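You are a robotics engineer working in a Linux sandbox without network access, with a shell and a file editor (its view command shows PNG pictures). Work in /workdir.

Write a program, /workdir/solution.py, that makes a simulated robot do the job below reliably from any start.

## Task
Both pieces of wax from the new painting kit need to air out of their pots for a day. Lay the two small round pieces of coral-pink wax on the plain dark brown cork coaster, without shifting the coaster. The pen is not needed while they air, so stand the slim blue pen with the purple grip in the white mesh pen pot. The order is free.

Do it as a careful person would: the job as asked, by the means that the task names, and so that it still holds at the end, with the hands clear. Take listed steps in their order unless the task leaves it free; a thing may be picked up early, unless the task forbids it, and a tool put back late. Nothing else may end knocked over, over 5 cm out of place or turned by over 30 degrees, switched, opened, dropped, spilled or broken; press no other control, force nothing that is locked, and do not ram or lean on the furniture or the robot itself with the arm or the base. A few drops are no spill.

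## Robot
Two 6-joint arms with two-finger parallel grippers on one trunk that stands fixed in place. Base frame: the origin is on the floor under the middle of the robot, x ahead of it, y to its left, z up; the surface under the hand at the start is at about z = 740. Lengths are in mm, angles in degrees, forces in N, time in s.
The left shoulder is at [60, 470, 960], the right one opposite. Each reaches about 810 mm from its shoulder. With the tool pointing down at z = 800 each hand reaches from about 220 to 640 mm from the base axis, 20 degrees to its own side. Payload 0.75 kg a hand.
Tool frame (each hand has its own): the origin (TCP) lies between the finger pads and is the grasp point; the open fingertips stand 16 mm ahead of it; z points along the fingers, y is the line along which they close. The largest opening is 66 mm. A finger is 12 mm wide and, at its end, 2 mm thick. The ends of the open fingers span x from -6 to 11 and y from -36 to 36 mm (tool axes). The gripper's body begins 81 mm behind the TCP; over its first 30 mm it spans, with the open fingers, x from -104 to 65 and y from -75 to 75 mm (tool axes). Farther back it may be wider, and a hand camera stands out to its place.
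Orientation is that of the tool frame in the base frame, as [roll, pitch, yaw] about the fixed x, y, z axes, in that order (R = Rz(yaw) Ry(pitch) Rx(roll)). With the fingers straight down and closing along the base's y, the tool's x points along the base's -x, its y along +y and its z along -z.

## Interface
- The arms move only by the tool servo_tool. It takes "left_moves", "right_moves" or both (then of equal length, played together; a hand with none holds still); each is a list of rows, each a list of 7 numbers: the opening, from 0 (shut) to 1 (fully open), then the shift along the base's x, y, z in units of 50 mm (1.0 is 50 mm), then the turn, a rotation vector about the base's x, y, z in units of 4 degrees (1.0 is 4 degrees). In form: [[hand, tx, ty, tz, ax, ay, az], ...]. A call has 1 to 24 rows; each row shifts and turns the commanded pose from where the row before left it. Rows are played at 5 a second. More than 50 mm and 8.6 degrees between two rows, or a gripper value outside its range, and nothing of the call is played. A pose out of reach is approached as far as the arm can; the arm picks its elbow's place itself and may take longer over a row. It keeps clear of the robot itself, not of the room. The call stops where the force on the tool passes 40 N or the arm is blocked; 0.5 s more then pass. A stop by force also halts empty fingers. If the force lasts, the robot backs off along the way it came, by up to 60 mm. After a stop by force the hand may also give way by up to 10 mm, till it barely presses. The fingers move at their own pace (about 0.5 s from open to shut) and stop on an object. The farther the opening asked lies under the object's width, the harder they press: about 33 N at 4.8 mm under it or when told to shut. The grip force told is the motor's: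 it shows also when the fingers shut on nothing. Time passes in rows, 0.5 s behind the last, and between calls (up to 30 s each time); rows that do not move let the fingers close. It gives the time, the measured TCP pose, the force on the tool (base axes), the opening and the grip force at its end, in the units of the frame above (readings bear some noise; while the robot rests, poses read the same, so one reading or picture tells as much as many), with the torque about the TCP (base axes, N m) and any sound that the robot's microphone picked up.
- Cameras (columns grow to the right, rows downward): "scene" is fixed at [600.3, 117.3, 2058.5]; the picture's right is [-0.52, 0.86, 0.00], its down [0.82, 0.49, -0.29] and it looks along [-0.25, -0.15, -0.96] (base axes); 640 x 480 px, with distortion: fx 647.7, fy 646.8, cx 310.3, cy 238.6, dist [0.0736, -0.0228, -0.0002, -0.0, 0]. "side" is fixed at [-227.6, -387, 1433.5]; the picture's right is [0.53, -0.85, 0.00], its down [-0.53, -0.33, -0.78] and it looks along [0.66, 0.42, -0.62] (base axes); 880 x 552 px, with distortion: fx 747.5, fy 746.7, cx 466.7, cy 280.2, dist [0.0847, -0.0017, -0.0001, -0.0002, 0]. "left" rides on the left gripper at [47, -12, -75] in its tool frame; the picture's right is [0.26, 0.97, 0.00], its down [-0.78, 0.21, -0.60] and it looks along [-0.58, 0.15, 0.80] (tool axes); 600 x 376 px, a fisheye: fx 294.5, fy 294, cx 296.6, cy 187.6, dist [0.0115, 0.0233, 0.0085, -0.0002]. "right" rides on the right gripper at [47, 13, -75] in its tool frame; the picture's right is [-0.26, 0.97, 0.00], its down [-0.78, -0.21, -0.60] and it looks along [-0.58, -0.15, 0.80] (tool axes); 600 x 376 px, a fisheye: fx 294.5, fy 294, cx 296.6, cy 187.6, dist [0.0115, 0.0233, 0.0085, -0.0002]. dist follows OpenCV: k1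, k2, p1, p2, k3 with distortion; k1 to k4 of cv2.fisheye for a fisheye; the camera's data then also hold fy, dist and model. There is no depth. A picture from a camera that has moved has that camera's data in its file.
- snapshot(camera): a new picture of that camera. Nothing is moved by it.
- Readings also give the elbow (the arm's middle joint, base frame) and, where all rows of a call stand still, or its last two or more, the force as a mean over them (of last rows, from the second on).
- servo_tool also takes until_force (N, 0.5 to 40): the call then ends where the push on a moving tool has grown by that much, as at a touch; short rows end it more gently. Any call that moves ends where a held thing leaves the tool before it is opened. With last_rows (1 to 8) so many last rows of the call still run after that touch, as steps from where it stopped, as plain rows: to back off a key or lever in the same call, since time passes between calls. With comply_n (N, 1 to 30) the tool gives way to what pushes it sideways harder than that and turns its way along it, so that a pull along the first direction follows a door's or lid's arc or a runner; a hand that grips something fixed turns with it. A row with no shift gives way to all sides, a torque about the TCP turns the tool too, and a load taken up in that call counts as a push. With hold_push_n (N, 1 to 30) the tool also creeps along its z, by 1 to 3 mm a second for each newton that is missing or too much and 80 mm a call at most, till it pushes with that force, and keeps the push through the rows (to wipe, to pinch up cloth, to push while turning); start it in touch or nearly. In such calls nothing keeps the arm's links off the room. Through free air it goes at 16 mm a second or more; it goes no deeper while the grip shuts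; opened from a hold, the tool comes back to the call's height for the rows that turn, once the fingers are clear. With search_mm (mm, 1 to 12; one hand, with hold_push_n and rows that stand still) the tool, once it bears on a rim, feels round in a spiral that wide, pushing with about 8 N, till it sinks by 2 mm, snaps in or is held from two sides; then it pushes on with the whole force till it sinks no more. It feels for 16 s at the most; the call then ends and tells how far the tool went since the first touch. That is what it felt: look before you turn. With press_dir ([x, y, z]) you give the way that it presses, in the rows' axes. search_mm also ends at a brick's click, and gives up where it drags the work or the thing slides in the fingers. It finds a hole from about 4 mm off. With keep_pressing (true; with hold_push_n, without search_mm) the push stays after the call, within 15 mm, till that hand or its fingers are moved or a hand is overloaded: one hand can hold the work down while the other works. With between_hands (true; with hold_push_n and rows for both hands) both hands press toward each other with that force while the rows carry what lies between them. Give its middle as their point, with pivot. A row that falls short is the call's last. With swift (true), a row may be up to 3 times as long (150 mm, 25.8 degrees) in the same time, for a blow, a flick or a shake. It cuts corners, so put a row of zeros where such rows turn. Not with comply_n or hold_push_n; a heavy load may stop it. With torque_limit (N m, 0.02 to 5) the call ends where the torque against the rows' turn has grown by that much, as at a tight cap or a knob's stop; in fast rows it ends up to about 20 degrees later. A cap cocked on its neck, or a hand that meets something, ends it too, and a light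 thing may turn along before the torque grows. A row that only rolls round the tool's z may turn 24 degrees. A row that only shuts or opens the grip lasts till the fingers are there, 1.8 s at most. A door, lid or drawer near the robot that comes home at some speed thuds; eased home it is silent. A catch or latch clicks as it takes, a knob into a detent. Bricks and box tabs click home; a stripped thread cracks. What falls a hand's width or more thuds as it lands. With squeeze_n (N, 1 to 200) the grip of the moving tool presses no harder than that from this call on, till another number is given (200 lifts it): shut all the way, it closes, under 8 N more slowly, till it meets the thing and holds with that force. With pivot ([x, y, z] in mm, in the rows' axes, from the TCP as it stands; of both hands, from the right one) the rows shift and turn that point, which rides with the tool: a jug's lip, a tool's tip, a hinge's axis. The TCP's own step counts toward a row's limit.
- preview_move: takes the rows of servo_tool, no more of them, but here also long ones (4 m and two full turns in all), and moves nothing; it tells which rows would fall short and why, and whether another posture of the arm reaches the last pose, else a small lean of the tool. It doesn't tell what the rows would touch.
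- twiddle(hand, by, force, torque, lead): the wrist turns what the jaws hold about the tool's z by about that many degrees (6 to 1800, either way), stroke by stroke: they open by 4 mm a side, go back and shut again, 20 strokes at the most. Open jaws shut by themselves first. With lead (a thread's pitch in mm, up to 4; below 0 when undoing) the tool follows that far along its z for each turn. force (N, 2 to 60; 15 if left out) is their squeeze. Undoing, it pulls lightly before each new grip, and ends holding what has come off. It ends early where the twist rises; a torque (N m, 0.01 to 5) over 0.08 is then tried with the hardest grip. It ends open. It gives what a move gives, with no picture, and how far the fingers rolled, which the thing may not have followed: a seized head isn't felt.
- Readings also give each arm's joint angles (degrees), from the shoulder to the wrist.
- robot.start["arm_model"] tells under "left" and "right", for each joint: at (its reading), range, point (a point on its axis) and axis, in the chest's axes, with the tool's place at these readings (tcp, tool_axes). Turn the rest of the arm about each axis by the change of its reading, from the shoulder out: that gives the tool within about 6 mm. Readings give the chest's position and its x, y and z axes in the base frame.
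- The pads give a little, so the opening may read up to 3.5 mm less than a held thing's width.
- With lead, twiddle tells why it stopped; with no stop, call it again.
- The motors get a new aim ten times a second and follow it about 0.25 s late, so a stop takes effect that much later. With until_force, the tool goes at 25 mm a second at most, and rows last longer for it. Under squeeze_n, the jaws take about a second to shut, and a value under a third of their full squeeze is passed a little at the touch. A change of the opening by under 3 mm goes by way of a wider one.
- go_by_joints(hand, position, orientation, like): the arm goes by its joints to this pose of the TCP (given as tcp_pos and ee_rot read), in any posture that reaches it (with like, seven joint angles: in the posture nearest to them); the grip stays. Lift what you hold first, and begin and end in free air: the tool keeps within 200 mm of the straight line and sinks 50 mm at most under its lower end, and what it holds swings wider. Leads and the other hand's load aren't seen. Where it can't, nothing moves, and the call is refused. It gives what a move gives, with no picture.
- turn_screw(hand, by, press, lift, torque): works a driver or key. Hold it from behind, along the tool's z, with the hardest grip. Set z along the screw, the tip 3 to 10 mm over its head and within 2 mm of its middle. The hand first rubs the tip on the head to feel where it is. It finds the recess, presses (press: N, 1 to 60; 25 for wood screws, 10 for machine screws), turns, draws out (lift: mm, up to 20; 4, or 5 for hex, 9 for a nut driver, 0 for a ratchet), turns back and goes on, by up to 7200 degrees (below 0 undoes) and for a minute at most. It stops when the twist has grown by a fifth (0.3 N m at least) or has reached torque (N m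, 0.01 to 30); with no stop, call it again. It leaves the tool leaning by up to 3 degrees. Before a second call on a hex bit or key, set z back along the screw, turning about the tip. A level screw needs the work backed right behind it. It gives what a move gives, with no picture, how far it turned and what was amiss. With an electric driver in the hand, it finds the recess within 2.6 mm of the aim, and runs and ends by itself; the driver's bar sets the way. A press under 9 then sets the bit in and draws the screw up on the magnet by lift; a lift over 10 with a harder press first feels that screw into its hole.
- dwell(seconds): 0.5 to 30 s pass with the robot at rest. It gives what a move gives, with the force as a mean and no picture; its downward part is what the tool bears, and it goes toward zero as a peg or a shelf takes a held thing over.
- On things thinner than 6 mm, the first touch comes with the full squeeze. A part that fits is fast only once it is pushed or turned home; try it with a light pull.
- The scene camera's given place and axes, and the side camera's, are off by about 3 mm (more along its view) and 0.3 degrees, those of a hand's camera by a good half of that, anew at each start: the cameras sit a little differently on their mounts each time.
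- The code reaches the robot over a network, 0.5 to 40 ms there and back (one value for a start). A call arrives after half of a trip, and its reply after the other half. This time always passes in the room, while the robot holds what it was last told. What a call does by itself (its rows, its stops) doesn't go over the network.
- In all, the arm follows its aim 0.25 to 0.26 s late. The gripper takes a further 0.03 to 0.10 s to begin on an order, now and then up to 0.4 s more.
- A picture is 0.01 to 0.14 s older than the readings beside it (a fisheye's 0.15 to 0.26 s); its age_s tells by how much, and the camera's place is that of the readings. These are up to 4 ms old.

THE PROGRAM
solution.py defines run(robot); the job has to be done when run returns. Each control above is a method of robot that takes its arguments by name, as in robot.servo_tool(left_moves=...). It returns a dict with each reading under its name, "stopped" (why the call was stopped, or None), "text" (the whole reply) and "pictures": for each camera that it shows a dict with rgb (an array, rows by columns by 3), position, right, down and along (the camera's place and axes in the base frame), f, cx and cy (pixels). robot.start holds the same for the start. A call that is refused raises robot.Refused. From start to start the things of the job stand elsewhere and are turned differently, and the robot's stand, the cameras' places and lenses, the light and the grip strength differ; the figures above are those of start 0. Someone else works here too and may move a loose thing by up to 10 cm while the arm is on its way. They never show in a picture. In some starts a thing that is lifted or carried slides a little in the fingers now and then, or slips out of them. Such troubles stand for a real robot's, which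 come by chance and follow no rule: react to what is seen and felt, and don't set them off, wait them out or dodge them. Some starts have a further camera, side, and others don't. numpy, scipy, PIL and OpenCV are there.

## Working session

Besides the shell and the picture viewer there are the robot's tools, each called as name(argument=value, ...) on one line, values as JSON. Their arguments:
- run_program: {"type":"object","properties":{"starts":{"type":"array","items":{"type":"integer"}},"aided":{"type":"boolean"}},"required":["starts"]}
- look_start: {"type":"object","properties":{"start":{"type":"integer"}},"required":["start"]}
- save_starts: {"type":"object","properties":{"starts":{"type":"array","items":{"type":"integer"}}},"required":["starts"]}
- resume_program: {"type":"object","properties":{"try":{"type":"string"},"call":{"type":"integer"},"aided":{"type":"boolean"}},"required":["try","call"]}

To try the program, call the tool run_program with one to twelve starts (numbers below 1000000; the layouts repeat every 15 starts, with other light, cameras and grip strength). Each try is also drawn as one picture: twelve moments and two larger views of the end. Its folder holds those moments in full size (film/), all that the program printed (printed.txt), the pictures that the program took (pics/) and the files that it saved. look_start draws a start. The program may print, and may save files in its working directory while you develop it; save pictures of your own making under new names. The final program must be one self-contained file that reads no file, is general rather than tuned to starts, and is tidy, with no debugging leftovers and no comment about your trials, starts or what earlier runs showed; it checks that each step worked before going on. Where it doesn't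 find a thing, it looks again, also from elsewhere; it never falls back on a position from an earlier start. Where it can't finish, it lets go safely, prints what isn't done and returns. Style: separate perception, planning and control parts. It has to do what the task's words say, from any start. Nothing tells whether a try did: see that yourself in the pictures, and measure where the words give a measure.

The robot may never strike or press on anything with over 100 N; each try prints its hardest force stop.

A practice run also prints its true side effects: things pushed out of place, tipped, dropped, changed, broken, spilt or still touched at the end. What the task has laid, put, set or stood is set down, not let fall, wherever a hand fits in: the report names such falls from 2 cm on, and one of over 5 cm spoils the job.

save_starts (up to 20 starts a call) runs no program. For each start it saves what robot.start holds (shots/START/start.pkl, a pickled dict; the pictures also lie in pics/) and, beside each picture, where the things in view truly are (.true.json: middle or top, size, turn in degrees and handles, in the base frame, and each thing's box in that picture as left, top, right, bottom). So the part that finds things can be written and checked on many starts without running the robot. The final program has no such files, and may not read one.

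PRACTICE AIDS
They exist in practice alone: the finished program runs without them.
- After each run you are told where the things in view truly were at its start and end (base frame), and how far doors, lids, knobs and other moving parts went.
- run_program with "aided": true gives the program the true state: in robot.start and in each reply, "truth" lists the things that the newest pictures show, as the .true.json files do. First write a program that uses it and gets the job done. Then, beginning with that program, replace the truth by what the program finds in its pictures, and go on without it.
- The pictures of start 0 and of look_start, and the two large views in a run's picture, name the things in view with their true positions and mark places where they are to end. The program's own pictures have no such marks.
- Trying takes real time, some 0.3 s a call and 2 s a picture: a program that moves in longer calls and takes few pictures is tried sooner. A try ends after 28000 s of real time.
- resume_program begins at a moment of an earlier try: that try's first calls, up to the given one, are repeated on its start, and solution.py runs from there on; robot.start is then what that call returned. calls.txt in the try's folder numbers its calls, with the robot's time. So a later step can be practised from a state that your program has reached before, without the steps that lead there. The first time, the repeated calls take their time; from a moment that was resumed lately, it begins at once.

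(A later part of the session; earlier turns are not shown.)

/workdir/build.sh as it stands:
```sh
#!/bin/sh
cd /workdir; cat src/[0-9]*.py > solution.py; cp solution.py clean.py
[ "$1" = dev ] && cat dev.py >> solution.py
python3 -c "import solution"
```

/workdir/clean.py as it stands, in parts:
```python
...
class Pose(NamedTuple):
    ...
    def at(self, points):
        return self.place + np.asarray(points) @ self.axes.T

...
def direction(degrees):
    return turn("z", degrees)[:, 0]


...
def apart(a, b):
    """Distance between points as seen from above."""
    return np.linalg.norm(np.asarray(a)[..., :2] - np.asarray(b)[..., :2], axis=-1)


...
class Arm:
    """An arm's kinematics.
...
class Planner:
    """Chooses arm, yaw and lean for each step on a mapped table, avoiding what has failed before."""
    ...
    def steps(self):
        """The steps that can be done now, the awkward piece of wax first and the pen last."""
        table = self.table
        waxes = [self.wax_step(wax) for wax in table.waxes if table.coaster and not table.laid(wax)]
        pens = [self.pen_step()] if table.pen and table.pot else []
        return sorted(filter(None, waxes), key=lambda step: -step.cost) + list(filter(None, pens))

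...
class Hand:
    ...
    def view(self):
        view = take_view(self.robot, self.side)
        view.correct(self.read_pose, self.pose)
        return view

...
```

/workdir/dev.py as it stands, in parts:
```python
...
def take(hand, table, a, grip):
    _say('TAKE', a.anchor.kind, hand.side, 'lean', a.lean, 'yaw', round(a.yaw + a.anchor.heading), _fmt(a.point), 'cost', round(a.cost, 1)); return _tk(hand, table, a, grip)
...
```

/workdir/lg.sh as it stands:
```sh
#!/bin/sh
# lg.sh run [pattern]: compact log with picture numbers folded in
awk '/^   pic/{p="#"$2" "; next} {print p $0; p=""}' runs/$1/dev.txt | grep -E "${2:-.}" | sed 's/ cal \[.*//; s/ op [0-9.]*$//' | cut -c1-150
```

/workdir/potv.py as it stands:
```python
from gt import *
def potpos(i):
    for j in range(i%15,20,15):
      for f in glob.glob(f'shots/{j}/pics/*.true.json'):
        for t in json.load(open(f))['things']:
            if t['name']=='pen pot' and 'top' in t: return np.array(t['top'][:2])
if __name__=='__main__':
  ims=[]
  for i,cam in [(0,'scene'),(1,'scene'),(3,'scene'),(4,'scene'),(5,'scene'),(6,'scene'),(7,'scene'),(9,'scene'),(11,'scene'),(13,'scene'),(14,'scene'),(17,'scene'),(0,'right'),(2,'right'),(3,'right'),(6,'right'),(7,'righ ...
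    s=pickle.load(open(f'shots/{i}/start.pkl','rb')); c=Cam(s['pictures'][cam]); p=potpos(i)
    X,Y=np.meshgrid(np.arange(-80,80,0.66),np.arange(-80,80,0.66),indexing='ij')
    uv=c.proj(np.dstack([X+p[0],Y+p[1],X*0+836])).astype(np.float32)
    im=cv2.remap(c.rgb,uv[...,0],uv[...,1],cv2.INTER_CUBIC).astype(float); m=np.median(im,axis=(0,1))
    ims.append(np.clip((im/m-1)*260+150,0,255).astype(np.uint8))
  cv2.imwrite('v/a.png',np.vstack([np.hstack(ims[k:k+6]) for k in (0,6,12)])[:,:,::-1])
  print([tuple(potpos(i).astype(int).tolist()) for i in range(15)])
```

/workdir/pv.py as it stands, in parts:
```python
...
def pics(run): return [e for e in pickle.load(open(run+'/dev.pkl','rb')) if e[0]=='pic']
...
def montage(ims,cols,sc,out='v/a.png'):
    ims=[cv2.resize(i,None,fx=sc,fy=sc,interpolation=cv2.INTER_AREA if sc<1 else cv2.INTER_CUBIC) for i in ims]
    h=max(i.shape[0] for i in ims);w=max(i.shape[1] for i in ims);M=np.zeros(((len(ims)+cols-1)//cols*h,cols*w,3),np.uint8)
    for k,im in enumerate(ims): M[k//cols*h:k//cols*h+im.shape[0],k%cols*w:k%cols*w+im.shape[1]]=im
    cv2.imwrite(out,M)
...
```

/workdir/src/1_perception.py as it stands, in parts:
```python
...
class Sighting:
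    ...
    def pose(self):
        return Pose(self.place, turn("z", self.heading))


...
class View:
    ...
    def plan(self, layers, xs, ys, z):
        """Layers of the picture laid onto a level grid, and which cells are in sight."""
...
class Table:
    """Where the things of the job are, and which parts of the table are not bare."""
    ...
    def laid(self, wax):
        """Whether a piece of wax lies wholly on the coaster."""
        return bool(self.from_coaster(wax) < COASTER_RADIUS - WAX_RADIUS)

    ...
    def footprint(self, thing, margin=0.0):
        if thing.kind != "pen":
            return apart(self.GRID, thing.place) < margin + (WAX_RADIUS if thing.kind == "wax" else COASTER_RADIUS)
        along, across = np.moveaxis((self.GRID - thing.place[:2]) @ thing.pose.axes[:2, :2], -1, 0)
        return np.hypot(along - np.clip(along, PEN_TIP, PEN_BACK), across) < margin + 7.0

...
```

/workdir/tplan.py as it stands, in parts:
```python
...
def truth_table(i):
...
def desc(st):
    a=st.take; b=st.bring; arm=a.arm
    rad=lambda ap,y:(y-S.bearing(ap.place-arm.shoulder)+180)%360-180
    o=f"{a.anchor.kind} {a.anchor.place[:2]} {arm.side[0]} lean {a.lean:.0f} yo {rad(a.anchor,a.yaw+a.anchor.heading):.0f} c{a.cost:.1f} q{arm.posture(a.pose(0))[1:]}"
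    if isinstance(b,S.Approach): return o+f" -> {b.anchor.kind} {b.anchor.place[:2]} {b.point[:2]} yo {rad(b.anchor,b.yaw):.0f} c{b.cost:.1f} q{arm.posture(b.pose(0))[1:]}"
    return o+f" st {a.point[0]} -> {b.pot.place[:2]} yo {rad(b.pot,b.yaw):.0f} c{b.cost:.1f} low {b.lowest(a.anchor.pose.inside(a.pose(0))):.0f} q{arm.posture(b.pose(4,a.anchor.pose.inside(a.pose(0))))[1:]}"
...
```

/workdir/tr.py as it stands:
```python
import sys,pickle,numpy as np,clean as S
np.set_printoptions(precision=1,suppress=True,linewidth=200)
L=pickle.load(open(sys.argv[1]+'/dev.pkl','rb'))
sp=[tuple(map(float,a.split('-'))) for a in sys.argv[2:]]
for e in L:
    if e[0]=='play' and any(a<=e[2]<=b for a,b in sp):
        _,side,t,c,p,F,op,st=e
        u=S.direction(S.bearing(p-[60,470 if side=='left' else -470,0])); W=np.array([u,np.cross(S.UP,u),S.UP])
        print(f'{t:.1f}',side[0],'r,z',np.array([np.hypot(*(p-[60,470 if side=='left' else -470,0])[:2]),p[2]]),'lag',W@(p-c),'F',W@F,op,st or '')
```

View /workdir/v/a.png

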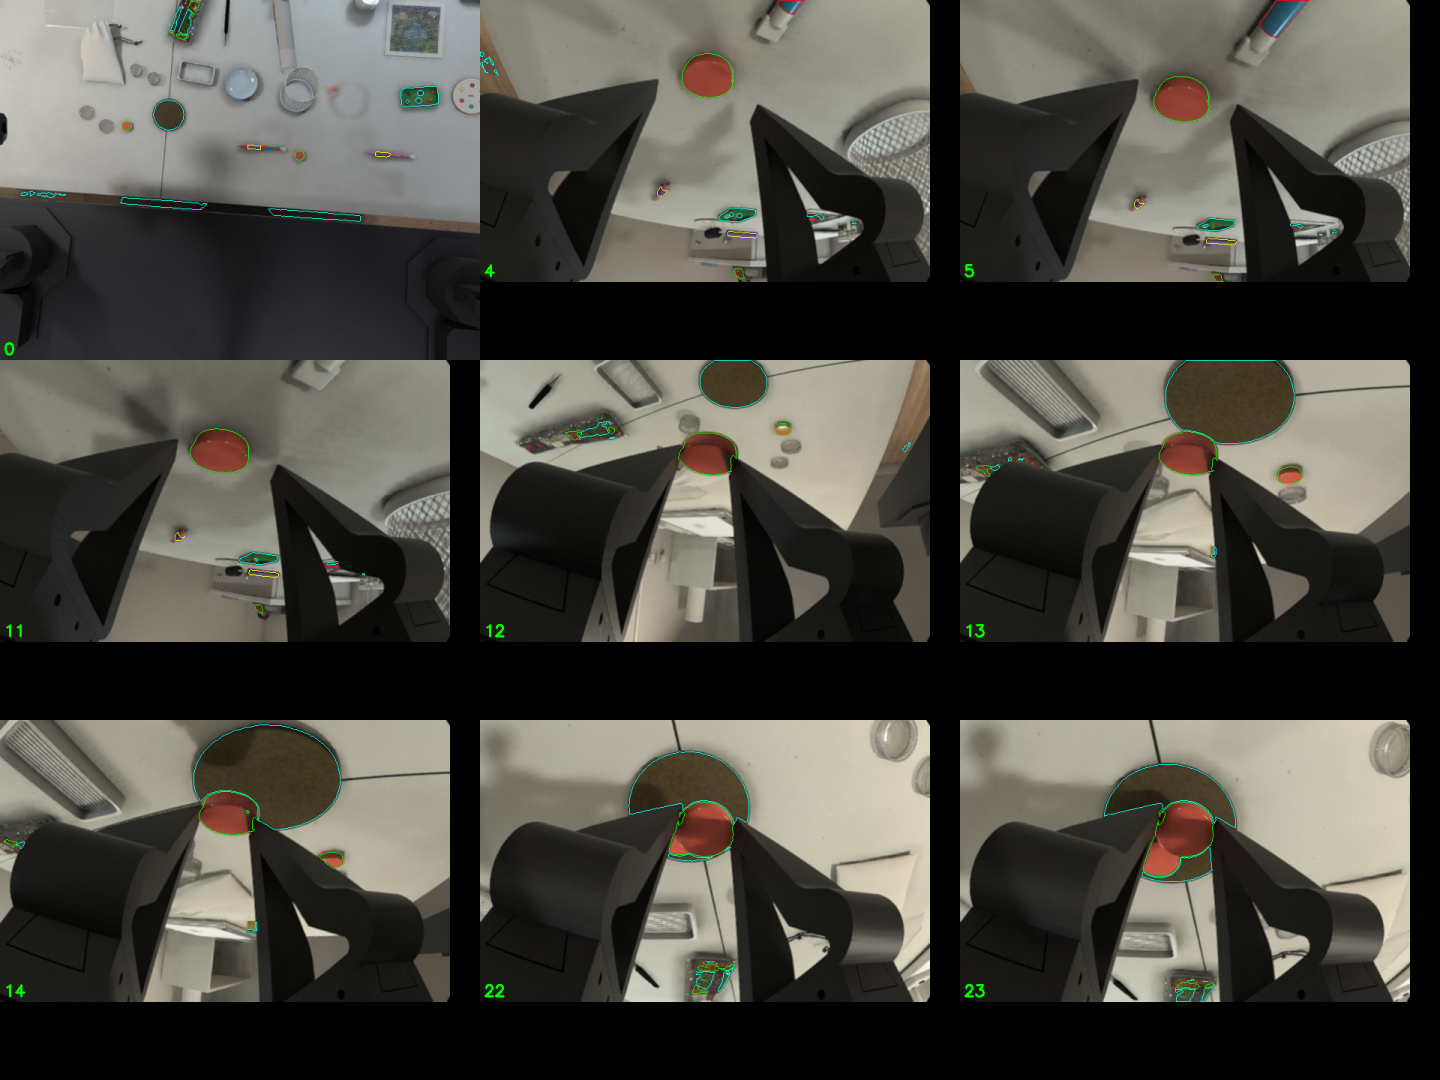

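```bash
cd /workdir && ./lg.sh 006_start3 'survey|TAKE|SETBACK|touch|closed|held|calib|sight p|eased' | cut -c1-170; echo; ./lg.sh 006_start4 'survey|TAKE|SETBACK|touch|closed|held|calib|sight wax|eased' | cut -c1-140
```

```text
#0 survey wax[346.6,213.4,740.]q0.88 wax[355.2,-71.6,740.]q0.87 coaster[285.5,56.5,740.]q0.93 pen[353.2,-301.6,740.]q0.58 pot[469.,-197.5,740.]q0.52 -
TAKE wax right lean 8.0 yaw 53 [0.,0.,0.] cost 0.3
#1 12 r calib [2.9,4.3,7.2,4.8,-2.9,-2.] ['wax', 'coaster']
22 r touch True [359.1,-69.1,761.6] fric [4.,5.,4.8] dz 2.5 tipz 744.7 F [-1.9,-2.7,10.4]
32 r eased [359.1,-68.1,762.6]
43 r touch True [354.7,-69.9,761.7] fric [6.2,3.6,5.3] dz 2.5 tipz 744.9 F [-1.2,-1.8,11.]
53 r eased [354.9,-69.5,762.5]
55 r closed 24.4 13.9 [355.2,-69.4,762.9]
64 r touch False [286.1,36.,768.] fric [5.,5.7,6.1] dz 0.6 tipz 751.2 F [-8.7,-20.,3.2]
#13 survey wax[346.6,213.4,740.]q0.86 wax[286.4,36.1,745.]q0.84 coaster[285.4,56.4,740.]q0.78 pen[353.7,-301.6,740.]q0.60 pot[469.,-197.5,740.]q0.52 -
TAKE wax left lean 0.0 yaw -57 [0.,0.,0.] cost 0.0
#14 77 l calib [4.3,-2.5,0.7,0.1,-1.1,-0.3] ['wax', 'wax', 'coaster']
87 l touch True [351.5,210.,758.9] fric [6.5,5.1,6.] dz 0.9 tipz 742.9 F [0.7,0.2,12.2]
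92 l eased [352.2,209.1,759.6]
102 l touch True [346.2,212.6,759.] fric [5.,5.4,4.9] dz 1.3 tipz 743.0 F [5.7,-3.4,14.]
108 l eased [344.8,211.7,760.]
110 l closed 24.4 13.8 [344.8,211.6,760.5]
120 l touch False [282.9,76.3,765.3] fric [5.2,5.2,4.8] dz -0.2 tipz 749.3 F [-7.,10.9,5.4]
#26 survey wax[284.8,74.1,745.]q0.86 wax[285.9,36.2,745.]q0.84 coaster[285.,56.5,740.]q0.69 pen[353.5,-301.6,740.]q0.60 pot[469.,-197.5,740.]q0.52 -7 
TAKE pen right lean -10.0 yaw 173 [-25.,0.,0.] cost 19.0
#27 136 r calib [6.,11.6,1.5,2.8,-1.9,-2.4] ['wax', 'wax', 'pen']
#28 138 r sight pen [1.,1.6,-3.4] 1.3 0.79 tool [7.,-3.3,129.6]
#29 139 r sight pen [0.3,2.,-1.1] 1.8 0.73 tool [16.4,-3.1,68.6]
#30 140 r sight pen [0.3,1.7,-1.3] 2.2 0.68 tool [21.6,-3.3,41.1]
145 r touch True [323.9,-296.8,759.] fric [7.5,7.2,7.7] dz 2.0 tipz 742.7 F [-3.8,-4.,12.6]
150 r eased [325.,-295.5,760.9]
#31 150 r sight pen [0.7,1.3,0.6] 2.2 0.64 tool [25.9,1.9,24.9]
151 r closed 12.2 20.4 [324.6,-296.2,760.7]
#32 held pen ['[-3.5,4.3,5.7]', '[-9.7,-8.6,-0.]']
162 r sight pot [0.5,-4.6,13.7] 0.0 0.6 tool [12.1,42.4,220.7]
171 r touch False [472.2,-220.7,936.3] fric [7.7,4.7,3.9] dz -0.4 tipz 920.6 F [-1.9,-1.2,3.7]
178 r touch False [465.,-209.6,858.3] fric [3.9,5.9,6.1] dz -0.5 tipz 842.6 F [-7.1,-8.7,3.7]
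#33 survey wax[284.8,74.,745.]q0.89 wax[285.9,36.,745.]q0.88 coaster[284.9,56.5,740.]q0.68 pen[491.2,-243.1,740.]q0.40 pot[464.5,-197.5,740.]q0.50 -52
TAKE pen right lean -24.0 yaw -52 [41.,0.,0.] cost 10.4
#34 190 r calib [0.,0.,0.,0.,0.,0.] []
#35 192 r sight pen None
#36 193 r sight pen None
#37 survey wax[286.,36.1,745.]q0.89 wax[284.7,74.1,745.]q0.89 coaster[284.8,56.3,740.]q0.69 pot[464.5,-197.5,740.]q0.49 None inpot True

#0 survey wax[304.8,285.1,740.]q0.86 wax[278.3,41.1,740.]q0.82 coaster[411.8,265.3,740.]q0.92 pen[385.4,-56.3,740.]q0.68 pot[589.,-130.,740.
TAKE wax left lean 0.0 yaw -82 [0.,0.,0.] cost 1.1
#1 13 l calib [-5.9,1.3,6.7,-0.3,0.4,1.1] ['wax', 'wax', 'coaster', 'pen']
#2 15 l sight wax [-0.7,-0.3,-0.7] -0.0 0.98 tool [2.,-0.4,123.2]
#3 16 l sight wax None
#4 17 l sight wax None
#5 survey wax[297.2,382.7,740.]q0.89 wax[277.9,41.2,740.]q0.85 coaster[411.8,265.3,740.]q0.92 pen[385.,-56.6,740.]q0.66 pot[590.5,-130.,740.
TAKE wax left lean 0.0 yaw -35 [0.,0.,0.] cost 2.4
#6 27 l calib [-4.4,0.1,5.2,-0.6,0.1,0.4] ['wax', 'coaster']
#7 29 l sight wax [-0.1,-0.4,-1.8] -0.0 0.98 tool [2.8,-0.4,119.4]
#8 30 l sight wax [-0.4,-0.6,-0.7] -0.0 0.98 tool [3.5,-1.3,63.1]
#9 31 l sight wax [-0.1,-0.2,-0.6] -0.0 0.98 tool [0.9,-2.,38.8]
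34 l touch True [303.7,377.6,764.1] fric [6.8,7.2,6.6] dz 6.8 tipz 747.9 F [2.5,-1.7,11.4]
36 l eased [303.8,378.,765.1]
#10 36 l sight wax [0.2,-0.3,0.7] -0.0 0.9 tool [8.4,-0.3,23.8]
#11 39 l sight wax [-0.1,0.3,-1.] -0.0 0.97 tool [-0.7,3.3,120.1]
#12 40 l sight wax [-0.2,0.,-0.6] -0.0 0.98 tool [3.4,-1.8,64.2]
#13 41 l sight wax [-0.3,-0.3,-0.7] -0.0 0.99 tool [2.2,-1.7,37.5]
44 l touch True [301.2,380.7,763.7] fric [6.6,7.,6.8] dz 6.4 tipz 747.5 F [2.7,-0.8,14.]
46 l eased [302.2,380.9,766.3]
#14 46 l sight wax [0.6,-0.3,1.4] -0.0 1.0 tool [5.1,-1.5,24.4]
#15 49 l sight wax [-0.2,0.3,-0.1] -0.0 1.0 tool [1.4,-1.8,119.3]
#16 50 l sight wax [-0.2,0.2,-0.8] -0.0 0.99 tool [3.7,-1.8,67.7]
#17 52 l sight wax [-0.3,-0.2,-1.] -0.0 0.98 tool [4.4,0.5,37.7]
54 l touch True [299.,380.6,763.5] fric [6.4,6.8,7.4] dz 6.5 tipz 747.3 F [4.,-1.6,20.6]
57 l eased [299.,380.5,765.]
#18 57 l sight wax [0.4,-0.6,1.] -0.0 0.98 tool [2.8,0.1,23.8]
#19 survey wax[297.2,382.9,740.]q0.86 wax[277.8,41.1,740.]q0.85 coaster[411.8,265.3,740.]q0.92 pen[385.4,-56.1,740.]q0.64 pot[592.,-130.,740
TAKE wax left lean 0.0 yaw -48 [0.,0.,0.] cost 0.6
#20 68 l calib [-5.,-0.4,3.9,0.1,0.7,0.9] ['wax', 'coaster', 'pen']
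#21 70 l sight wax [-0.7,-1.,-1.9] 0.0 0.99 tool [-5.,-2.5,115.7]
#22 72 l sight wax [-0.5,-0.4,-1.2] 0.0 0.99 tool [3.,-1.4,65.7]
#23 72 l sight wax [-0.2,-0.5,0.] 0.0 0.95 tool [1.8,-0.6,37.8]
75 l touch True [279.,40.1,762.6] fric [4.8,4.6,9.5] dz 4.6 tipz 746.6 F [-4.5,12.9,12.3]
76 l eased [280.,38.1,764.]
#24 76 l sight wax [-0.2,-0.4,0.7] 0.0 0.83 tool [3.6,-0.2,22.9]
79 l closed 24.6 12.7 [280.3,37.9,763.9]
93 l touch True [413.4,249.9,768.2] fric [5.4,4.3,4.3] dz 0.7 tipz 752.1 F [-3.3,1.5,11.6]
94 l eased [413.5,250.,768.5]
#28 survey wax[410.2,253.1,745.]q0.90 wax[297.,382.9,740.]q0.86 coaster[411.8,265.7,740.]q0.93 pen[385.4,-56.2,740.]q0.65 pot[590.5,-130.,74
TAKE pen right lean -24.0 yaw -138 [41.,0.,0.] cost 10.0
#29 111 r calib [-2.3,-4.7,1.3,-2.7,1.3,-0.2] ['wax', 'pen']
124 r touch True [352.1,-87.8,756.6] fric [5.6,6.3,6.6] dz -3.3 tipz 740.8 F [-4.3,-3.8,10.2]
129 r eased [352.2,-86.8,757.7]
130 r closed 6.2 33.4 [351.8,-86.4,756.8]
#34 held pen ['[-2.5,-0.3,1.1]', '[-2.,1.7,0.]']
150 r touch False [607.7,-135.9,912.7] fric [6.6,6.,3.7] dz -4.8 tipz 897.0 F [-14.8,-13.3,1.2]
158 r touch False [596.9,-133.2,839.] fric [3.7,5.1,5.4] dz 0.2 tipz 823.4 F [1.6,2.6,4.8]
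#37 survey wax[410.1,253.4,745.]q0.95 wax[297.,382.8,740.]q0.89 coaster[411.8,265.6,740.]q0.93 pot[590.5,-130.,740.]q0.53 None inpot True
TAKE wax left lean 0.0 yaw -65 [0.,0.,0.] cost 2.6
#38 173 l calib [-1.,-1.4,2.1,-0.2,0.7,0.8] ['wax', 'wax', 'coaster']
#39 174 l sight wax [0.4,-1.5,-3.5] 0.0 0.98 tool [-1.1,0.5,123.6]
#40 176 l sight wax [0.4,-1.5,-2.1] 0.0 0.98 tool [0.9,-1.2,65.2]
#41 177 l sight wax [0.2,-0.8,-1.1] 0.0 0.99 tool [1.4,-0.2,36.6]
180 l touch True [301.5,378.3,761.8] fric [6.7,7.,6.6] dz 4.8 tipz 745.7 F [2.,-1.8,13.6]
183 l eased [303.2,377.7,765.]
#42 183 l sight wax [0.8,-0.8,0.4] 0.0 0.9 tool [6.2,-3.5,24.1]
#43 186 l sight wax [0.3,0.3,-0.9] 0.0 0.99 tool [4.6,-1.9,118.4]
#44 188 l sight wax [-0.3,-0.,-1.5] 0.0 0.99 tool [0.9,-1.9,68.6]
#45 189 l sight wax [-0.,-0.5,-0.5] 0.0 0.99 tool [1.4,-0.8,37.]
192 l touch True [298.9,378.6,761.9] fric [7.3,6.8,6.2] dz 4.4 tipz 745.8 F [1.6,-0.9,18.1]
196 l eased [300.3,377.8,764.2]
#46 196 l sight wax [0.5,-0.6,0.6] 0.0 0.88 tool [5.5,-1.1,23.4]
#47 198 l sight wax [0.5,0.,-1.7] 0.0 0.99 tool [3.7,1.7,118.7]
#48 200 l sight wax [-0.8,0.1,-1.3] 0.0 0.98 tool [3.2,-0.9,65.5]
#49 201 l sight wax [-0.1,-0.2,-0.7] 0.0 0.99 tool [2.9,-0.2,37.5]
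204 l touch True [298.1,382.2,762.1] fric [6.6,8.2,7.1] dz 4.8 tipz 746.0 F [-0.2,-1.2,20.2]
208 l eased [301.6,383.7,765.1]
#50 208 l sight wax [0.2,-0.3,0.8] 0.0 0.91 tool [1.4,-5.,24.1]
#53 survey wax[297.2,382.7,740.]q0.89 wax[410.,253.2,745.]q0.87 coaster[411.8,265.5,740.]q0.93 pot[590.5,-130.,740.]q0.52 None inpot True
TAKE wax left lean 0.0 yaw 55 [0.,0.,0.] cost 3.1
#54 219 l calib [-0.9,-1.,2.4,-0.4,0.4,0.] ['wax']
#55 221 l sight wax [-0.2,0.,-3.3] -0.0 0.98 tool [7.6,0.9,121.5]
#56 222 l sight wax [-0.2,-0.4,-1.6] -0.0 0.84 tool [5.6,-0.7,67.2]
#57 223 l sight wax [0.2,-0.2,-0.9] -0.0 0.78 tool [0.1,-0.8,36.]
226 l touch True [304.5,382.4,763.2] fric [6.5,6.7,7.4] dz 6.1 tipz 747.2 F [1.5,0.9,21.7]
230 l eased [304.9,382.5,764.2]
#58 230 l sight wax [0.,-0.,0.8] -0.0 0.74 tool [4.5,7.1,22.7]
232 l closed 24.6 12.4 [305.7,382.2,764.8]
247 l touch False [416.,280.8,768.7] fric [5.3,5.7,6.1] dz 0.5 tipz 752.7 F [-4.9,2.3,7.4]
#64 survey wax[413.9,288.5,745.]q0.75 wax[410.,252.6,745.]q0.73 coaster[411.9,265.7,740.]q0.76 pot[590.5,-130.,740.]q0.52 None inpot True
```

```bash
cd /workdir && python3 pv.py runs/006_start3 3 0.75 26 30 31 32 33 37; ./lg.sh 006_start3 . | tail -24; python3 tr.py runs/006_start3 163-182; ls runs/006_start3/film
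```

```text
162 r sight pot [0.5,-4.6,13.7] 0.0 0.6 tool [12.1,42.4,220.7]
164 r move [473.9,-221.3,1000.7] err [1.8,7.2,-6.5] [0.7,-1.5,1.1] F [-12.4,-14.8,-2.4]
165 r move [473.9,-221.3,980.7] err [2.3,6.7,-1.2] [0.7,-1.7,0.9] F [1.,3.1,4.7]
166 r move [473.,-218.9,964.7] err [0.5,0.9,-3.1] [-0.3,-0.2,-0.1] F [3.,5.3,3.9]
171 r touch False [472.2,-220.7,936.3] fric [7.7,4.7,3.9] dz -0.4 tipz 920.6 F [-1.9,-1.2,3.7]
172 r move [469.1,-214.1,897.7] err [0.2,-3.6,4.3] [0.1,-0.2,-0.1] F [2.,1.9,5.9]
173 r move [467.2,-206.9,870.8] err [0.1,-1.5,-1.7] [0.2,0.,0.1] F [0.3,0.,6.1]
178 r touch False [465.,-209.6,858.3] fric [3.9,5.9,6.1] dz -0.5 tipz 842.6 F [-7.1,-8.7,3.7]
180 r opened 24.0 [465.,-209.5,857.2]
181 r move [445.8,-181.,906.3] err [-1.4,-2.5,-22.4] [-2.1,1.7,0.1] F [0.7,-0.8,-8.5]
182 r move [444.5,-183.5,975.] err [-1.5,-0.1,-23.1] [-1.8,1.8,0.3] F [0.3,-0.9,-8.4]
186 r swing [299.8,-469.9,1000.2] err [1.3,2.7,-1.] [1.3,1.1,-0.2] F [11.4,2.,3.1]
#33 survey wax[284.8,74.,745.]q0.89 wax[285.9,36.,745.]q0.88 coaster[284.9,56.5,740.]q0.68 pen[491.2,-243.1,740.]q0.40 pot[464.5,-197.5,740.]q0.50 -52
TAKE pen right lean -24.0 yaw -52 [41.,0.,0.] cost 10.4
187 r opened 36.0 [300.4,-467.2,998.3]
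190 r swing [520.3,-279.6,975.8] err [-0.3,-0.3,-1.6] [-0.,0.2,-0.6] F [-25.1,-5.5,-6.4]
#34 190 r calib [0.,0.,0.,0.,0.,0.] []
192 r move [520.3,-279.6,855.8] err [-0.2,2.1,1.6] [-0.,-0.1,-0.4] F [3.4,-0.1,6.1]
#35 192 r sight pen None
193 r move [520.3,-279.6,805.8] err [-1.9,0.1,0.1] [0.2,-0.2,0.1] F [2.,0.,4.8]
#36 193 r sight pen None
195 r move [518.4,-279.5,975.] err [0.1,1.2,-23.1] [-0.5,2.5,-0.3] F [0.2,0.4,-7.8]
198 r swing [299.8,-469.9,1000.2] err [3.4,1.4,-3.6] [1.4,1.4,-0.1] F [12.1,1.,2.8]
#37 survey wax[286.,36.1,745.]q0.89 wax[284.7,74.1,745.]q0.89 coaster[284.8,56.3,740.]q0.69 pot[464.5,-197.5,740.]q0.49 None inpot True
164.3 r r,z [493.7 992.8] lag [ 0.2  3.7 -1.4] F [-18.2  -6.4  -2.4] 12.2 
165.2 r r,z [493.9 978.1] lag [0.3 3.1 3.9] F [2.4 2.2 4.7] 12.2 
166.1 r r,z [489.8 960.2] lag [1.2 3.6 0.8] F [5.3 3.  3.9] 12.2 
166.8 r r,z [489.8 959.3] lag [1.2 3.4 3.9] F [2.5 1.4 5.1] 12.2 
167.5 r r,z [488.7 957.2] lag [0.2 2.5 5.8] F [2.6 1.5 4.7] 12.2 
168.2 r r,z [488.8 950.4] lag [0.3 2.5 3. ] F [-0.7  1.   3.9] 12.2 
168.9 r r,z [488.4 947.4] lag [0.1 2.7 4. ] F [-2.3 -1.6  4.1] 12.2 
169.6 r r,z [488.7 942.5] lag [0.5 2.6 3.1] F [-2.1 -0.8  3.6] 12.2 
170.3 r r,z [487.5 939.9] lag [-0.5  2.   4.5] F [-0.3  0.2  3.3] 12.2 
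171.0 r r,z [487.3 934.9] lag [-0.5  2.2  3.5] F [-2.2 -0.1  3.7] 12.2 
172.1 r r,z [486.4 900.6] lag [-0.5  0.3  5.1] F [2.7 0.6 5.9] 12.2 
173.2 r r,z [489.6 867.7] lag [-1.3 -0.9  3.4] F [ 0.3 -0.2  6.1] 12.2 
173.9 r r,z [489.6 867.2] lag [-1.  -0.5  4.4] F [0.4 0.2 4.4] 12.2 
174.7 r r,z [488.4 863.3] lag [-1.9 -0.2  2. ] F [-10.5  -4.2   3. ] 12.0 
175.4 r r,z [488.3 862.8] lag [-1.7 -0.2  3. ] F [-10.1  -3.1   3.6] 12.0 
176.1 r r,z [488.4 862.3] lag [-1.3  0.1  4. ] F [-1.1 -0.3  4.1] 12.0 
176.8 r r,z [487.5 859.3] lag [-1.9  0.2  2.5] F [-10.7  -4.5   4. ] 12.0 
177.5 r r,z [487.6 858.6] lag [-1.5  0.4  3.3] F [-9.5 -4.5  3.6] 12.0 
178.2 r r,z [487.  856.9] lag [-1.7 -0.   3.1] F [-10.6  -3.6   3.7] 12.0 
179.5 r r,z [487.1 855.8] lag [-1.7  0.1  2. ] F [-10.5  -4.8   4.1] 24.0 
180.6 r r,z [485.  882.5] lag [ -3.9  -2.1 -19.1] F [ 0.1 -1.1 -8.5] 24.0 
181.9 r r,z [483.7 950.5] lag [ -2.6  -0.  -19.8] F [-0.3 -0.9 -8.4] 24.0 
00_0s.png
01_12s.png
02_28s.png
03_45s.png
04_62s.png
05_78s.png
06_101s.png
07_119s.png
08_136s.png
09_162s.png
10_186s.png
11_198s.png
```

View /workdir/v/a.png

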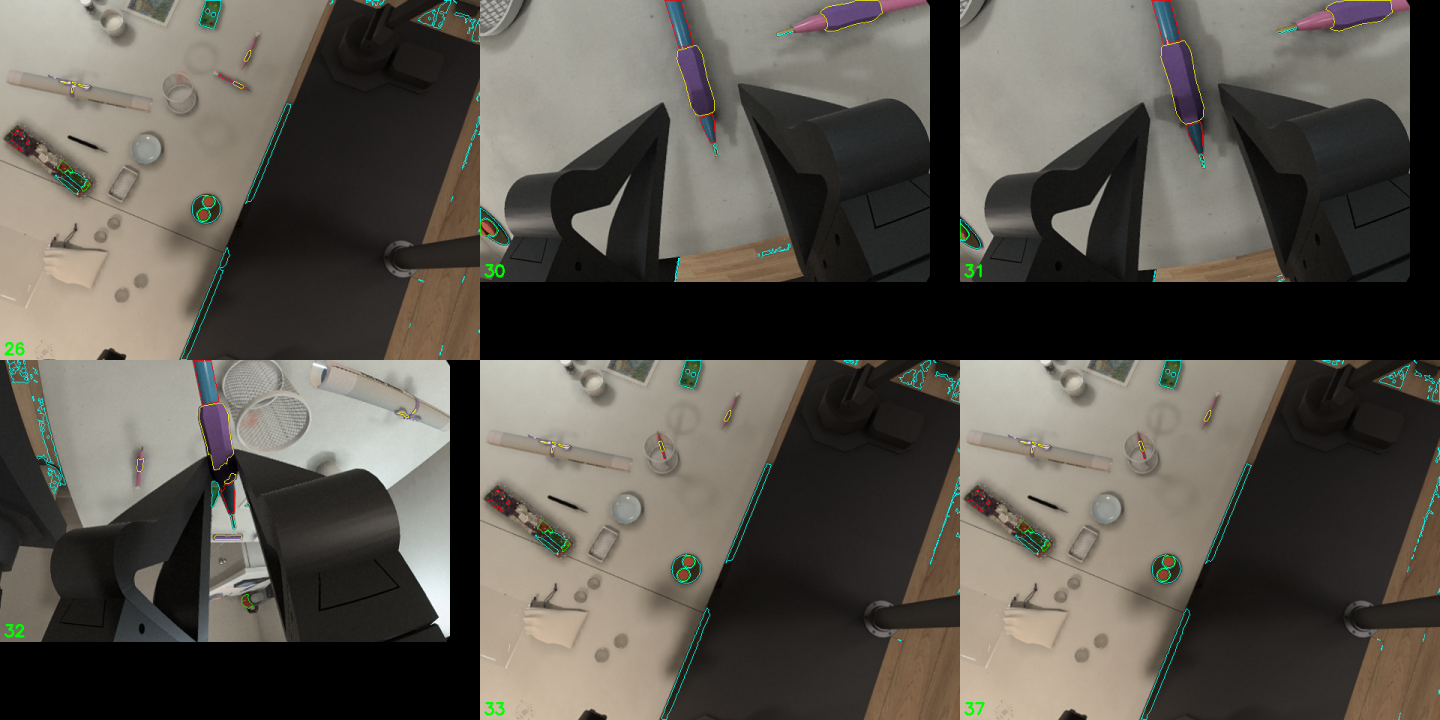

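```bash
cd /workdir && cat > clut.py <<'E'
import sys,pv,numpy as np,cv2,clean as S
ims=[]
for a in sys.argv[1:]:
    r,k=a.split(':'); e=pv.pics('runs/'+r)[int(k)]; v=pv.view(e); t=S.Table(v)
    rgb,seen=v.plan([e[2]['picture']['rgb'][...,c] for c in (2,1,0)],t.XS,t.YS,744)
    im=np.stack(rgb,-1).astype(np.uint8); im2=im.copy(); im2[t.clutter]=(0.5*im2[t.clutter]+[0,0,127]).astype(np.uint8)
    ims+= [im[::-1,::-1].copy(),im2[::-1,::-1].copy()]
pv.montage(ims,2,1.1)
E
python3 clut.py 006_start1:0 006_start2:0 006_start4:0; cat tplan.py
```

```text
import sys,pickle,time,numpy as np
import solution as S
from gt import alltruth
from potv import potpos
np.set_printoptions(precision=0,suppress=True,linewidth=200)
def truth_table(i):
    s=pickle.load(open(f'shots/{i}/start.pkl','rb')); T=alltruth(i)
    t=S.Table.__new__(S.Table); t.clutter=np.zeros(t.GRID.shape[:2],bool); t.pen_in_pot=False
    mk=lambda k,n:[S.Sighting(k,np.array([*x['centre'][:2],740.]),x['yaw'] if k=='pen' else 0.) for x in T if x['name']==n]
    v=S.Table(S.View(s['pictures']['scene']))
    t.waxes=mk('wax','piece of pink wax'); t.coaster=(mk('coaster','round cork coaster')+[v.coaster])[0]; t.pen=(mk('pen','blue drill pen')+[v.pen])[0]; t.pot=S.Sighting('pot',np.array([*potpos(i),740.]))
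    for x in T:
        if 'centre' in x and 'size' in x and 'pen' not in x['name']: t.clutter|=S.apart(t.GRID,x['centre'])<x['size'][0]/2
    return s,t
def desc(st):
    a=st.take; b=st.bring; arm=a.arm
    rad=lambda ap,y:(y-S.bearing(ap.place-arm.shoulder)+180)%360-180
    o=f"{a.anchor.kind} {a.anchor.place[:2]} {arm.side[0]} lean {a.lean:.0f} yo {rad(a.anchor,a.yaw+a.anchor.heading):.0f} c{a.cost:.1f} q{arm.posture(a.pose(0))[1:]}"
    if isinstance(b,S.Approach): return o+f" -> {b.anchor.kind} {b.anchor.place[:2]} {b.point[:2]} yo {rad(b.anchor,b.yaw):.0f} c{b.cost:.1f} q{arm.posture(b.pose(0))[1:]}"
    return o+f" st {a.point[0]} -> {b.pot.place[:2]} yo {rad(b.pot,b.yaw):.0f} c{b.cost:.1f} low {b.lowest(a.anchor.pose.inside(a.pose(0))):.0f} q{arm.posture(b.pose(4,a.anchor.pose.inside(a.pose(0))))[1:]}"
if __name__=='__main__':
  for i in range(int(sys.argv[1]),int(sys.argv[2])):
    s,t=truth_table(i); arms=[S.Arm(s,x) for x in('left','right')]; t0=time.time()
    print('layout',i,len(t.waxes))
    for k in range(5):
        st=S.Planner(arms,t,[]).steps()
        if not st: break
        st=st[0]; print('  ',desc(st))
        if st.take.anchor.kind=='pen': t.pen=None
        else: st.take.anchor.place=st.bring.anchor.pose.at(st.bring.point)
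    if t.pen or not all(t.laid(w) for w in t.waxes): print('   UNDONE')
  print(time.time()-t0)
```

View /workdir/v/a.png

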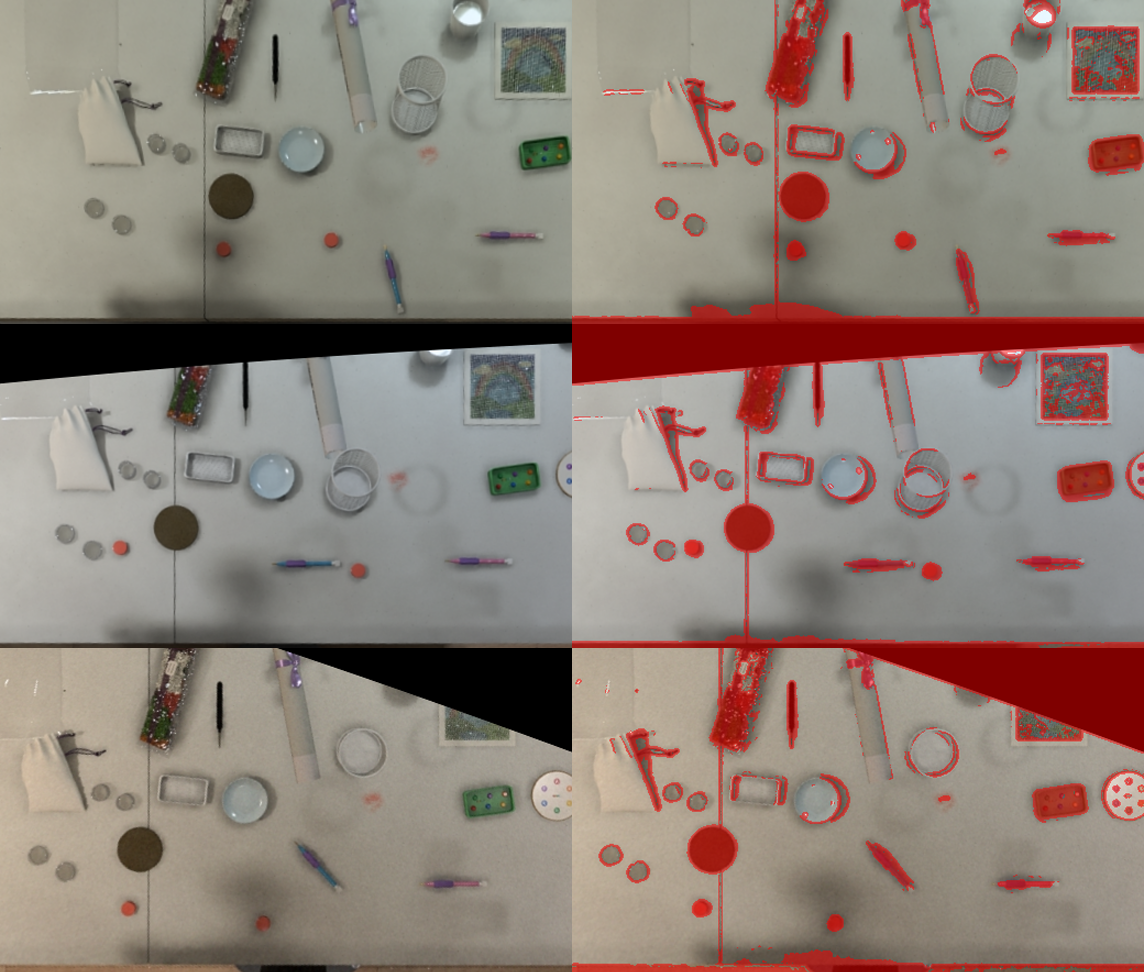

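```bash
cd /workdir && ./build.sh && python3 tplan.py 0 15 | sed 's/ q\[[^]]*\]//g; s/\. / /g; s/\.\]/]/g'
```

```text
layout 0 2
   wax [ 373 -118] r lean 16 yo -45 c2.1 -> coaster [435  30] [-13 -13] yo 0 c2.2
   wax [420 184] l lean 8 yo -15 c0.4 -> coaster [435  30] [13 13] yo -45 c3.0
   pen [ 345 -235] r lean -30 yo 20 c0.0 st -25.0 -> [ 521 -271] yo -45 c2.0 low 4
layout 1 2
   wax [342 -82] l lean 16 yo 0 c3.7 -> coaster [422 101] [ 13 -13] yo 0 c1.4
   wax [325 114] l lean 0 yo 0 c0.0 -> coaster [422 101] [-13  13] yo 0 c0.0
   pen [ 276 -193] r lean -30 yo -38 c0.1 st -25.0 -> [ 575 -232] yo -45 c1.5 low 4
layout 2 2
   wax [ 333 -136] l lean 24 yo -15 c9.3 -> coaster [411 197] [ 13 -13] yo -60 c4.5
   wax [374 299] l lean 0 yo -30 c0.2 -> coaster [411 197] [-13  13] yo 0 c0.0
   pen [345 -35] r lean -30 yo -146 c6.3 st 41.0 -> [ 482 -118] yo -60 c2.0 low 4
layout 3 2
   wax [358 -68] r lean 8 yo 0 c0.3 -> coaster [288  60] [ -0 -18] yo 0 c0.4
   wax [350 218] l lean 0 yo 0 c0.0 -> coaster [288  60] [ 0 18] yo 0 c0.0
   pen [ 354 -299] r lean -10 yo 143 c9.9 st -25.0 -> [ 473 -197] yo -90 c2.8 low 11
layout 4 2
   wax [304 285] l lean 0 yo 0 c0.8 -> coaster [411 265] [ 13 -13] yo 0 c0.0
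   wax [277  40] l lean 0 yo 30 c0.2 -> coaster [411 265] [-13  13] yo 0 c0.0
   pen [385 -56] r lean -24 yo 171 c10.2 st 41.0 -> [ 592 -134] yo -30 c2.3 low 4
layout 5 2
   wax [405 -82] l lean 24 yo 0 c5.9 -> coaster [370 129] [ 13 -13] yo 60 c4.4
   wax [484 287] l lean 0 yo 0 c0.0 -> coaster [370 129] [-13  13] yo 0 c0.0
   pen [ 290 -161] r lean -30 yo -20 c0.0 st -25.0 -> [ 541 -220] yo 45 c1.7 low 4
layout 6 2
   wax [300 -26] l lean 8 yo 0 c0.3 -> coaster [320 139] [ 13 -13] yo 0 c0.5
   wax [382 267] l lean 0 yo 0 c0.0 -> coaster [320 139] [-13  13] yo 0 c0.0
   pen [ 266 -163] r lean -30 yo 2 c0.0 st -25.0 -> [ 498 -201] yo 45 c1.9 low 4
layout 7 2
   wax [441 -34] l lean 24 yo 0 c3.7 -> coaster [418 185] [18  0] yo 60 c4.4
   wax [300 204] l lean 0 yo 0 c0.1 -> coaster [418 185] [-18   0] yo 15 c0.0
   pen [ 325 -125] r lean -10 yo 93 c7.2 st 41.0 -> [ 497 -163] yo -75 c3.0 low 8
layout 8 2
   wax [325 -29] l lean 8 yo 0 c0.5 -> coaster [331 104] [ 13 -13] yo 0 c0.3
   wax [333 220] l lean 0 yo 0 c0.0 -> coaster [331 104] [-13  13] yo 0 c0.0
   pen [ 318 -166] r lean -30 yo 34 c1.6 st 41.0 -> [ 437 -195] yo -90 c2.4 low 4
layout 9 2
   wax [ 372 -130] r lean 8 yo 15 c0.4 -> coaster [368  39] [-13 -13] yo 0 c1.2
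   wax [414 154] l lean 0 yo 0 c0.0 -> coaster [368  39] [13 13] yo -45 c0.4
   pen [ 358 -239] r lean -30 yo 36 c1.6 st 41.0 -> [ 558 -252] yo -60 c2.0 low 4
layout 10 2
   wax [351 -42] l lean 16 yo 0 c1.3 -> coaster [467  38] [-13  13] yo 0 c1.3
   wax [431 140] l lean 16 yo -30 c1.8 -> coaster [467  38] [ 13 -13] yo 0 c2.7
   pen [ 310 -176] r lean -30 yo -62 c1.8 st 41.0 -> [ 644 -288] yo -30 c1.5 low 4
layout 11 2
   wax [357 -45] l lean 16 yo 0 c1.5 -> coaster [383 101] [ 13 -13] yo 30 c1.7
   wax [483 245] l lean 0 yo 0 c0.0 -> coaster [383 101] [-13  13] yo 0 c0.0
   pen [ 307 -174] r lean -24 yo 36 c2.0 st 41.0 -> [ 682 -186] yo -15 c4.9 low 4
layout 12 2
   wax [429 -39] l lean 16 yo 0 c5.1 -> coaster [306 160] [ 13 -13] yo -60 c2.6
   wax [395 142] l lean 0 yo 0 c0.0 -> coaster [306 160] [-13  13] yo 0 c0.0
   pen [ 324 -121] r lean -24 yo -28 c0.7 st -25.0 -> [ 528 -165] yo -60 c2.1 low 4
layout 13 2
   wax [394  39] l lean 8 yo 0 c0.3 -> coaster [335 137] [ 13 -13] yo 0 c0.4
   wax [406 253] l lean 0 yo 0 c0.0 -> coaster [335 137] [-13  13] yo 0 c0.0
   pen [400 -92] r lean -17 yo -162 c6.0 st -25.0 -> [ 547 -165] yo -60 c2.5 low 6
layout 14 2
   wax [286  30] l lean 0 yo 15 c0.0 -> coaster [385 172] [ 13 -13] yo 0 c0.0
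   wax [305 185] l lean 0 yo 0 c0.0 -> coaster [385 172] [-13  13] yo 0 c0.0
   pen [ 286 -229] r lean -30 yo -131 c2.7 st -25.0 -> [ 517 -208] yo -45 c1.8 low 4
1.4024245738983154
```

```bash
cd /workdir && cat > trand.py <<'E'
import sys,copy,numpy as np,solution as S
from tplan import truth_table,desc
from multiprocessing import Pool
def one(k):
    rng=np.random.default_rng(k); s,t=truth_table(k%15); arms=[S.Arm(s,x) for x in('left','right')]
    what=['wax','coaster','pen','pot','slip'][k//15%5]
    th={'wax':t.waxes[rng.integers(2)],'coaster':t.coaster,'pen':t.pen,'pot':t.pot,'slip':t.pen}[what]
    t.clutter&=~t.footprint(th,10) if what!='pot' else ~(S.apart(t.GRID,th.place)<50)
    if what in('pen','slip'): t.clutter&=~t.footprint(th,10)
    room=t.room(without=[th]); p0=th.place.copy()
    for _ in range(500):
        th.place=p0+rng.uniform(50,100)*S.direction(rng.uniform(0,360))
        if what=='slip': th.place=th.place+rng.uniform(0,1)*(t.pot.place-p0); th.heading=rng.uniform(-180,180)
        pts=th.pose.at([[x,0,0] for x in(-57,-25,0,35,68)]) if th.kind=='pen' else th.place[None]
        r={'wax':16,'coaster':44,'pen':9,'pot':44}[th.kind]
        if room(pts).min()>r and pts[:,0].min()>200+r and (th is t.pot or S.apart(pts,t.pot.place).min()>42+r): break
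    out=[];worst=0;n=0
    for j in range(8):
        st=S.Planner(arms,t,[]).steps()
        if not st: break
        st=st[0]; out.append(desc(st)); worst=max(worst,st.cost); n+=1
        if isinstance(st.bring,S.Insertion): t.pen=None
        else:
            st.take.anchor.place=st.bring.anchor.pose.at(st.bring.point)
            if st.take.anchor.kind=='pen': st.take.anchor.heading=st.bring.anchor.heading; st.take.anchor.place=st.bring.anchor.place.copy()
    bad=bool(t.pen or not all(t.laid(w) for w in t.waxes))
    return k,what,bad,worst,n,th.place.round(),round(th.heading),t.pot.place.round(),out
if __name__=='__main__':
    R=Pool(8).map(one,range(int(sys.argv[1])))
    for w in ['wax','coaster','pen','pot','slip']:
        r=[x for x in R if x[1]==w]; print(w,len(r),'undone',sum(x[2] for x in r),'cost>10/15/25',[sum(x[3]>c for x in r) for c in(10,15,25)],'relays',sum(x[4]>3 for x in r))
    for x in R:
        if x[2]: print(x[:8])
E
nproc; time python3 trand.py 300
```

```text
2
wax 60 undone 0 cost>10/15/25 [np.int64(22), np.int64(2), np.int64(0)] relays 1
coaster 60 undone 0 cost>10/15/25 [np.int64(20), np.int64(0), np.int64(0)] relays 0
pen 60 undone 1 cost>10/15/25 [np.int64(18), np.int64(3), np.int64(1)] relays 0
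pot 60 undone 3 cost>10/15/25 [np.int64(20), np.int64(7), np.int64(2)] relays 0
slip 60 undone 7 cost>10/15/25 [np.int64(21), np.int64(3), np.int64(1)] relays 0
(44, 'pen', True, np.float64(0.031228443353436986), 2, array([ 234., -194.,  740.]), 96, array([ 517., -208.,  740.]))
(60, 'slip', True, np.float64(4.312352873257618), 2, array([ 320., -295.,  740.]), 24, array([ 521., -271.,  740.]))
(64, 'slip', True, np.float64(0.8382690659730957), 2, array([521., -50., 740.]), 129, array([ 592., -134.,  740.]))
(66, 'slip', True, np.float64(0.8015974392255263), 2, array([ 487., -149.,  740.]), -10, array([ 498., -201.,  740.]))
(69, 'slip', True, np.float64(1.542306089740043), 2, array([ 555., -306.,  740.]), -8, array([ 558., -252.,  740.]))
(70, 'slip', True, np.float64(4.51335881727719), 2, array([ 595., -207.,  740.]), 87, array([ 644., -288.,  740.]))
(74, 'slip', True, np.float64(0.031228443353436986), 2, array([ 407., -283.,  740.]), 23, array([ 517., -208.,  740.]))
(128, 'pot', True, np.float64(1.5274612893416601), 2, array([ 370., -165.,  740.]), 0, array([ 370., -165.,  740.]))
(206, 'pot', True, np.float64(3.1341228933518774), 2, array([ 751., -187.,  740.]), 0, array([ 751., -187.,  740.]))
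(221, 'slip', True, np.float64(3.1341228933518774), 2, array([ 610., -218.,  740.]), -65, array([ 682., -186.,  740.]))
(281, 'pot', True, np.float64(3.1341228933518774), 2, array([695., -91., 740.]), 0, array([695., -91., 740.]))
real	5m17.482s
user	10m17.823s
sys	0m9.083s
```

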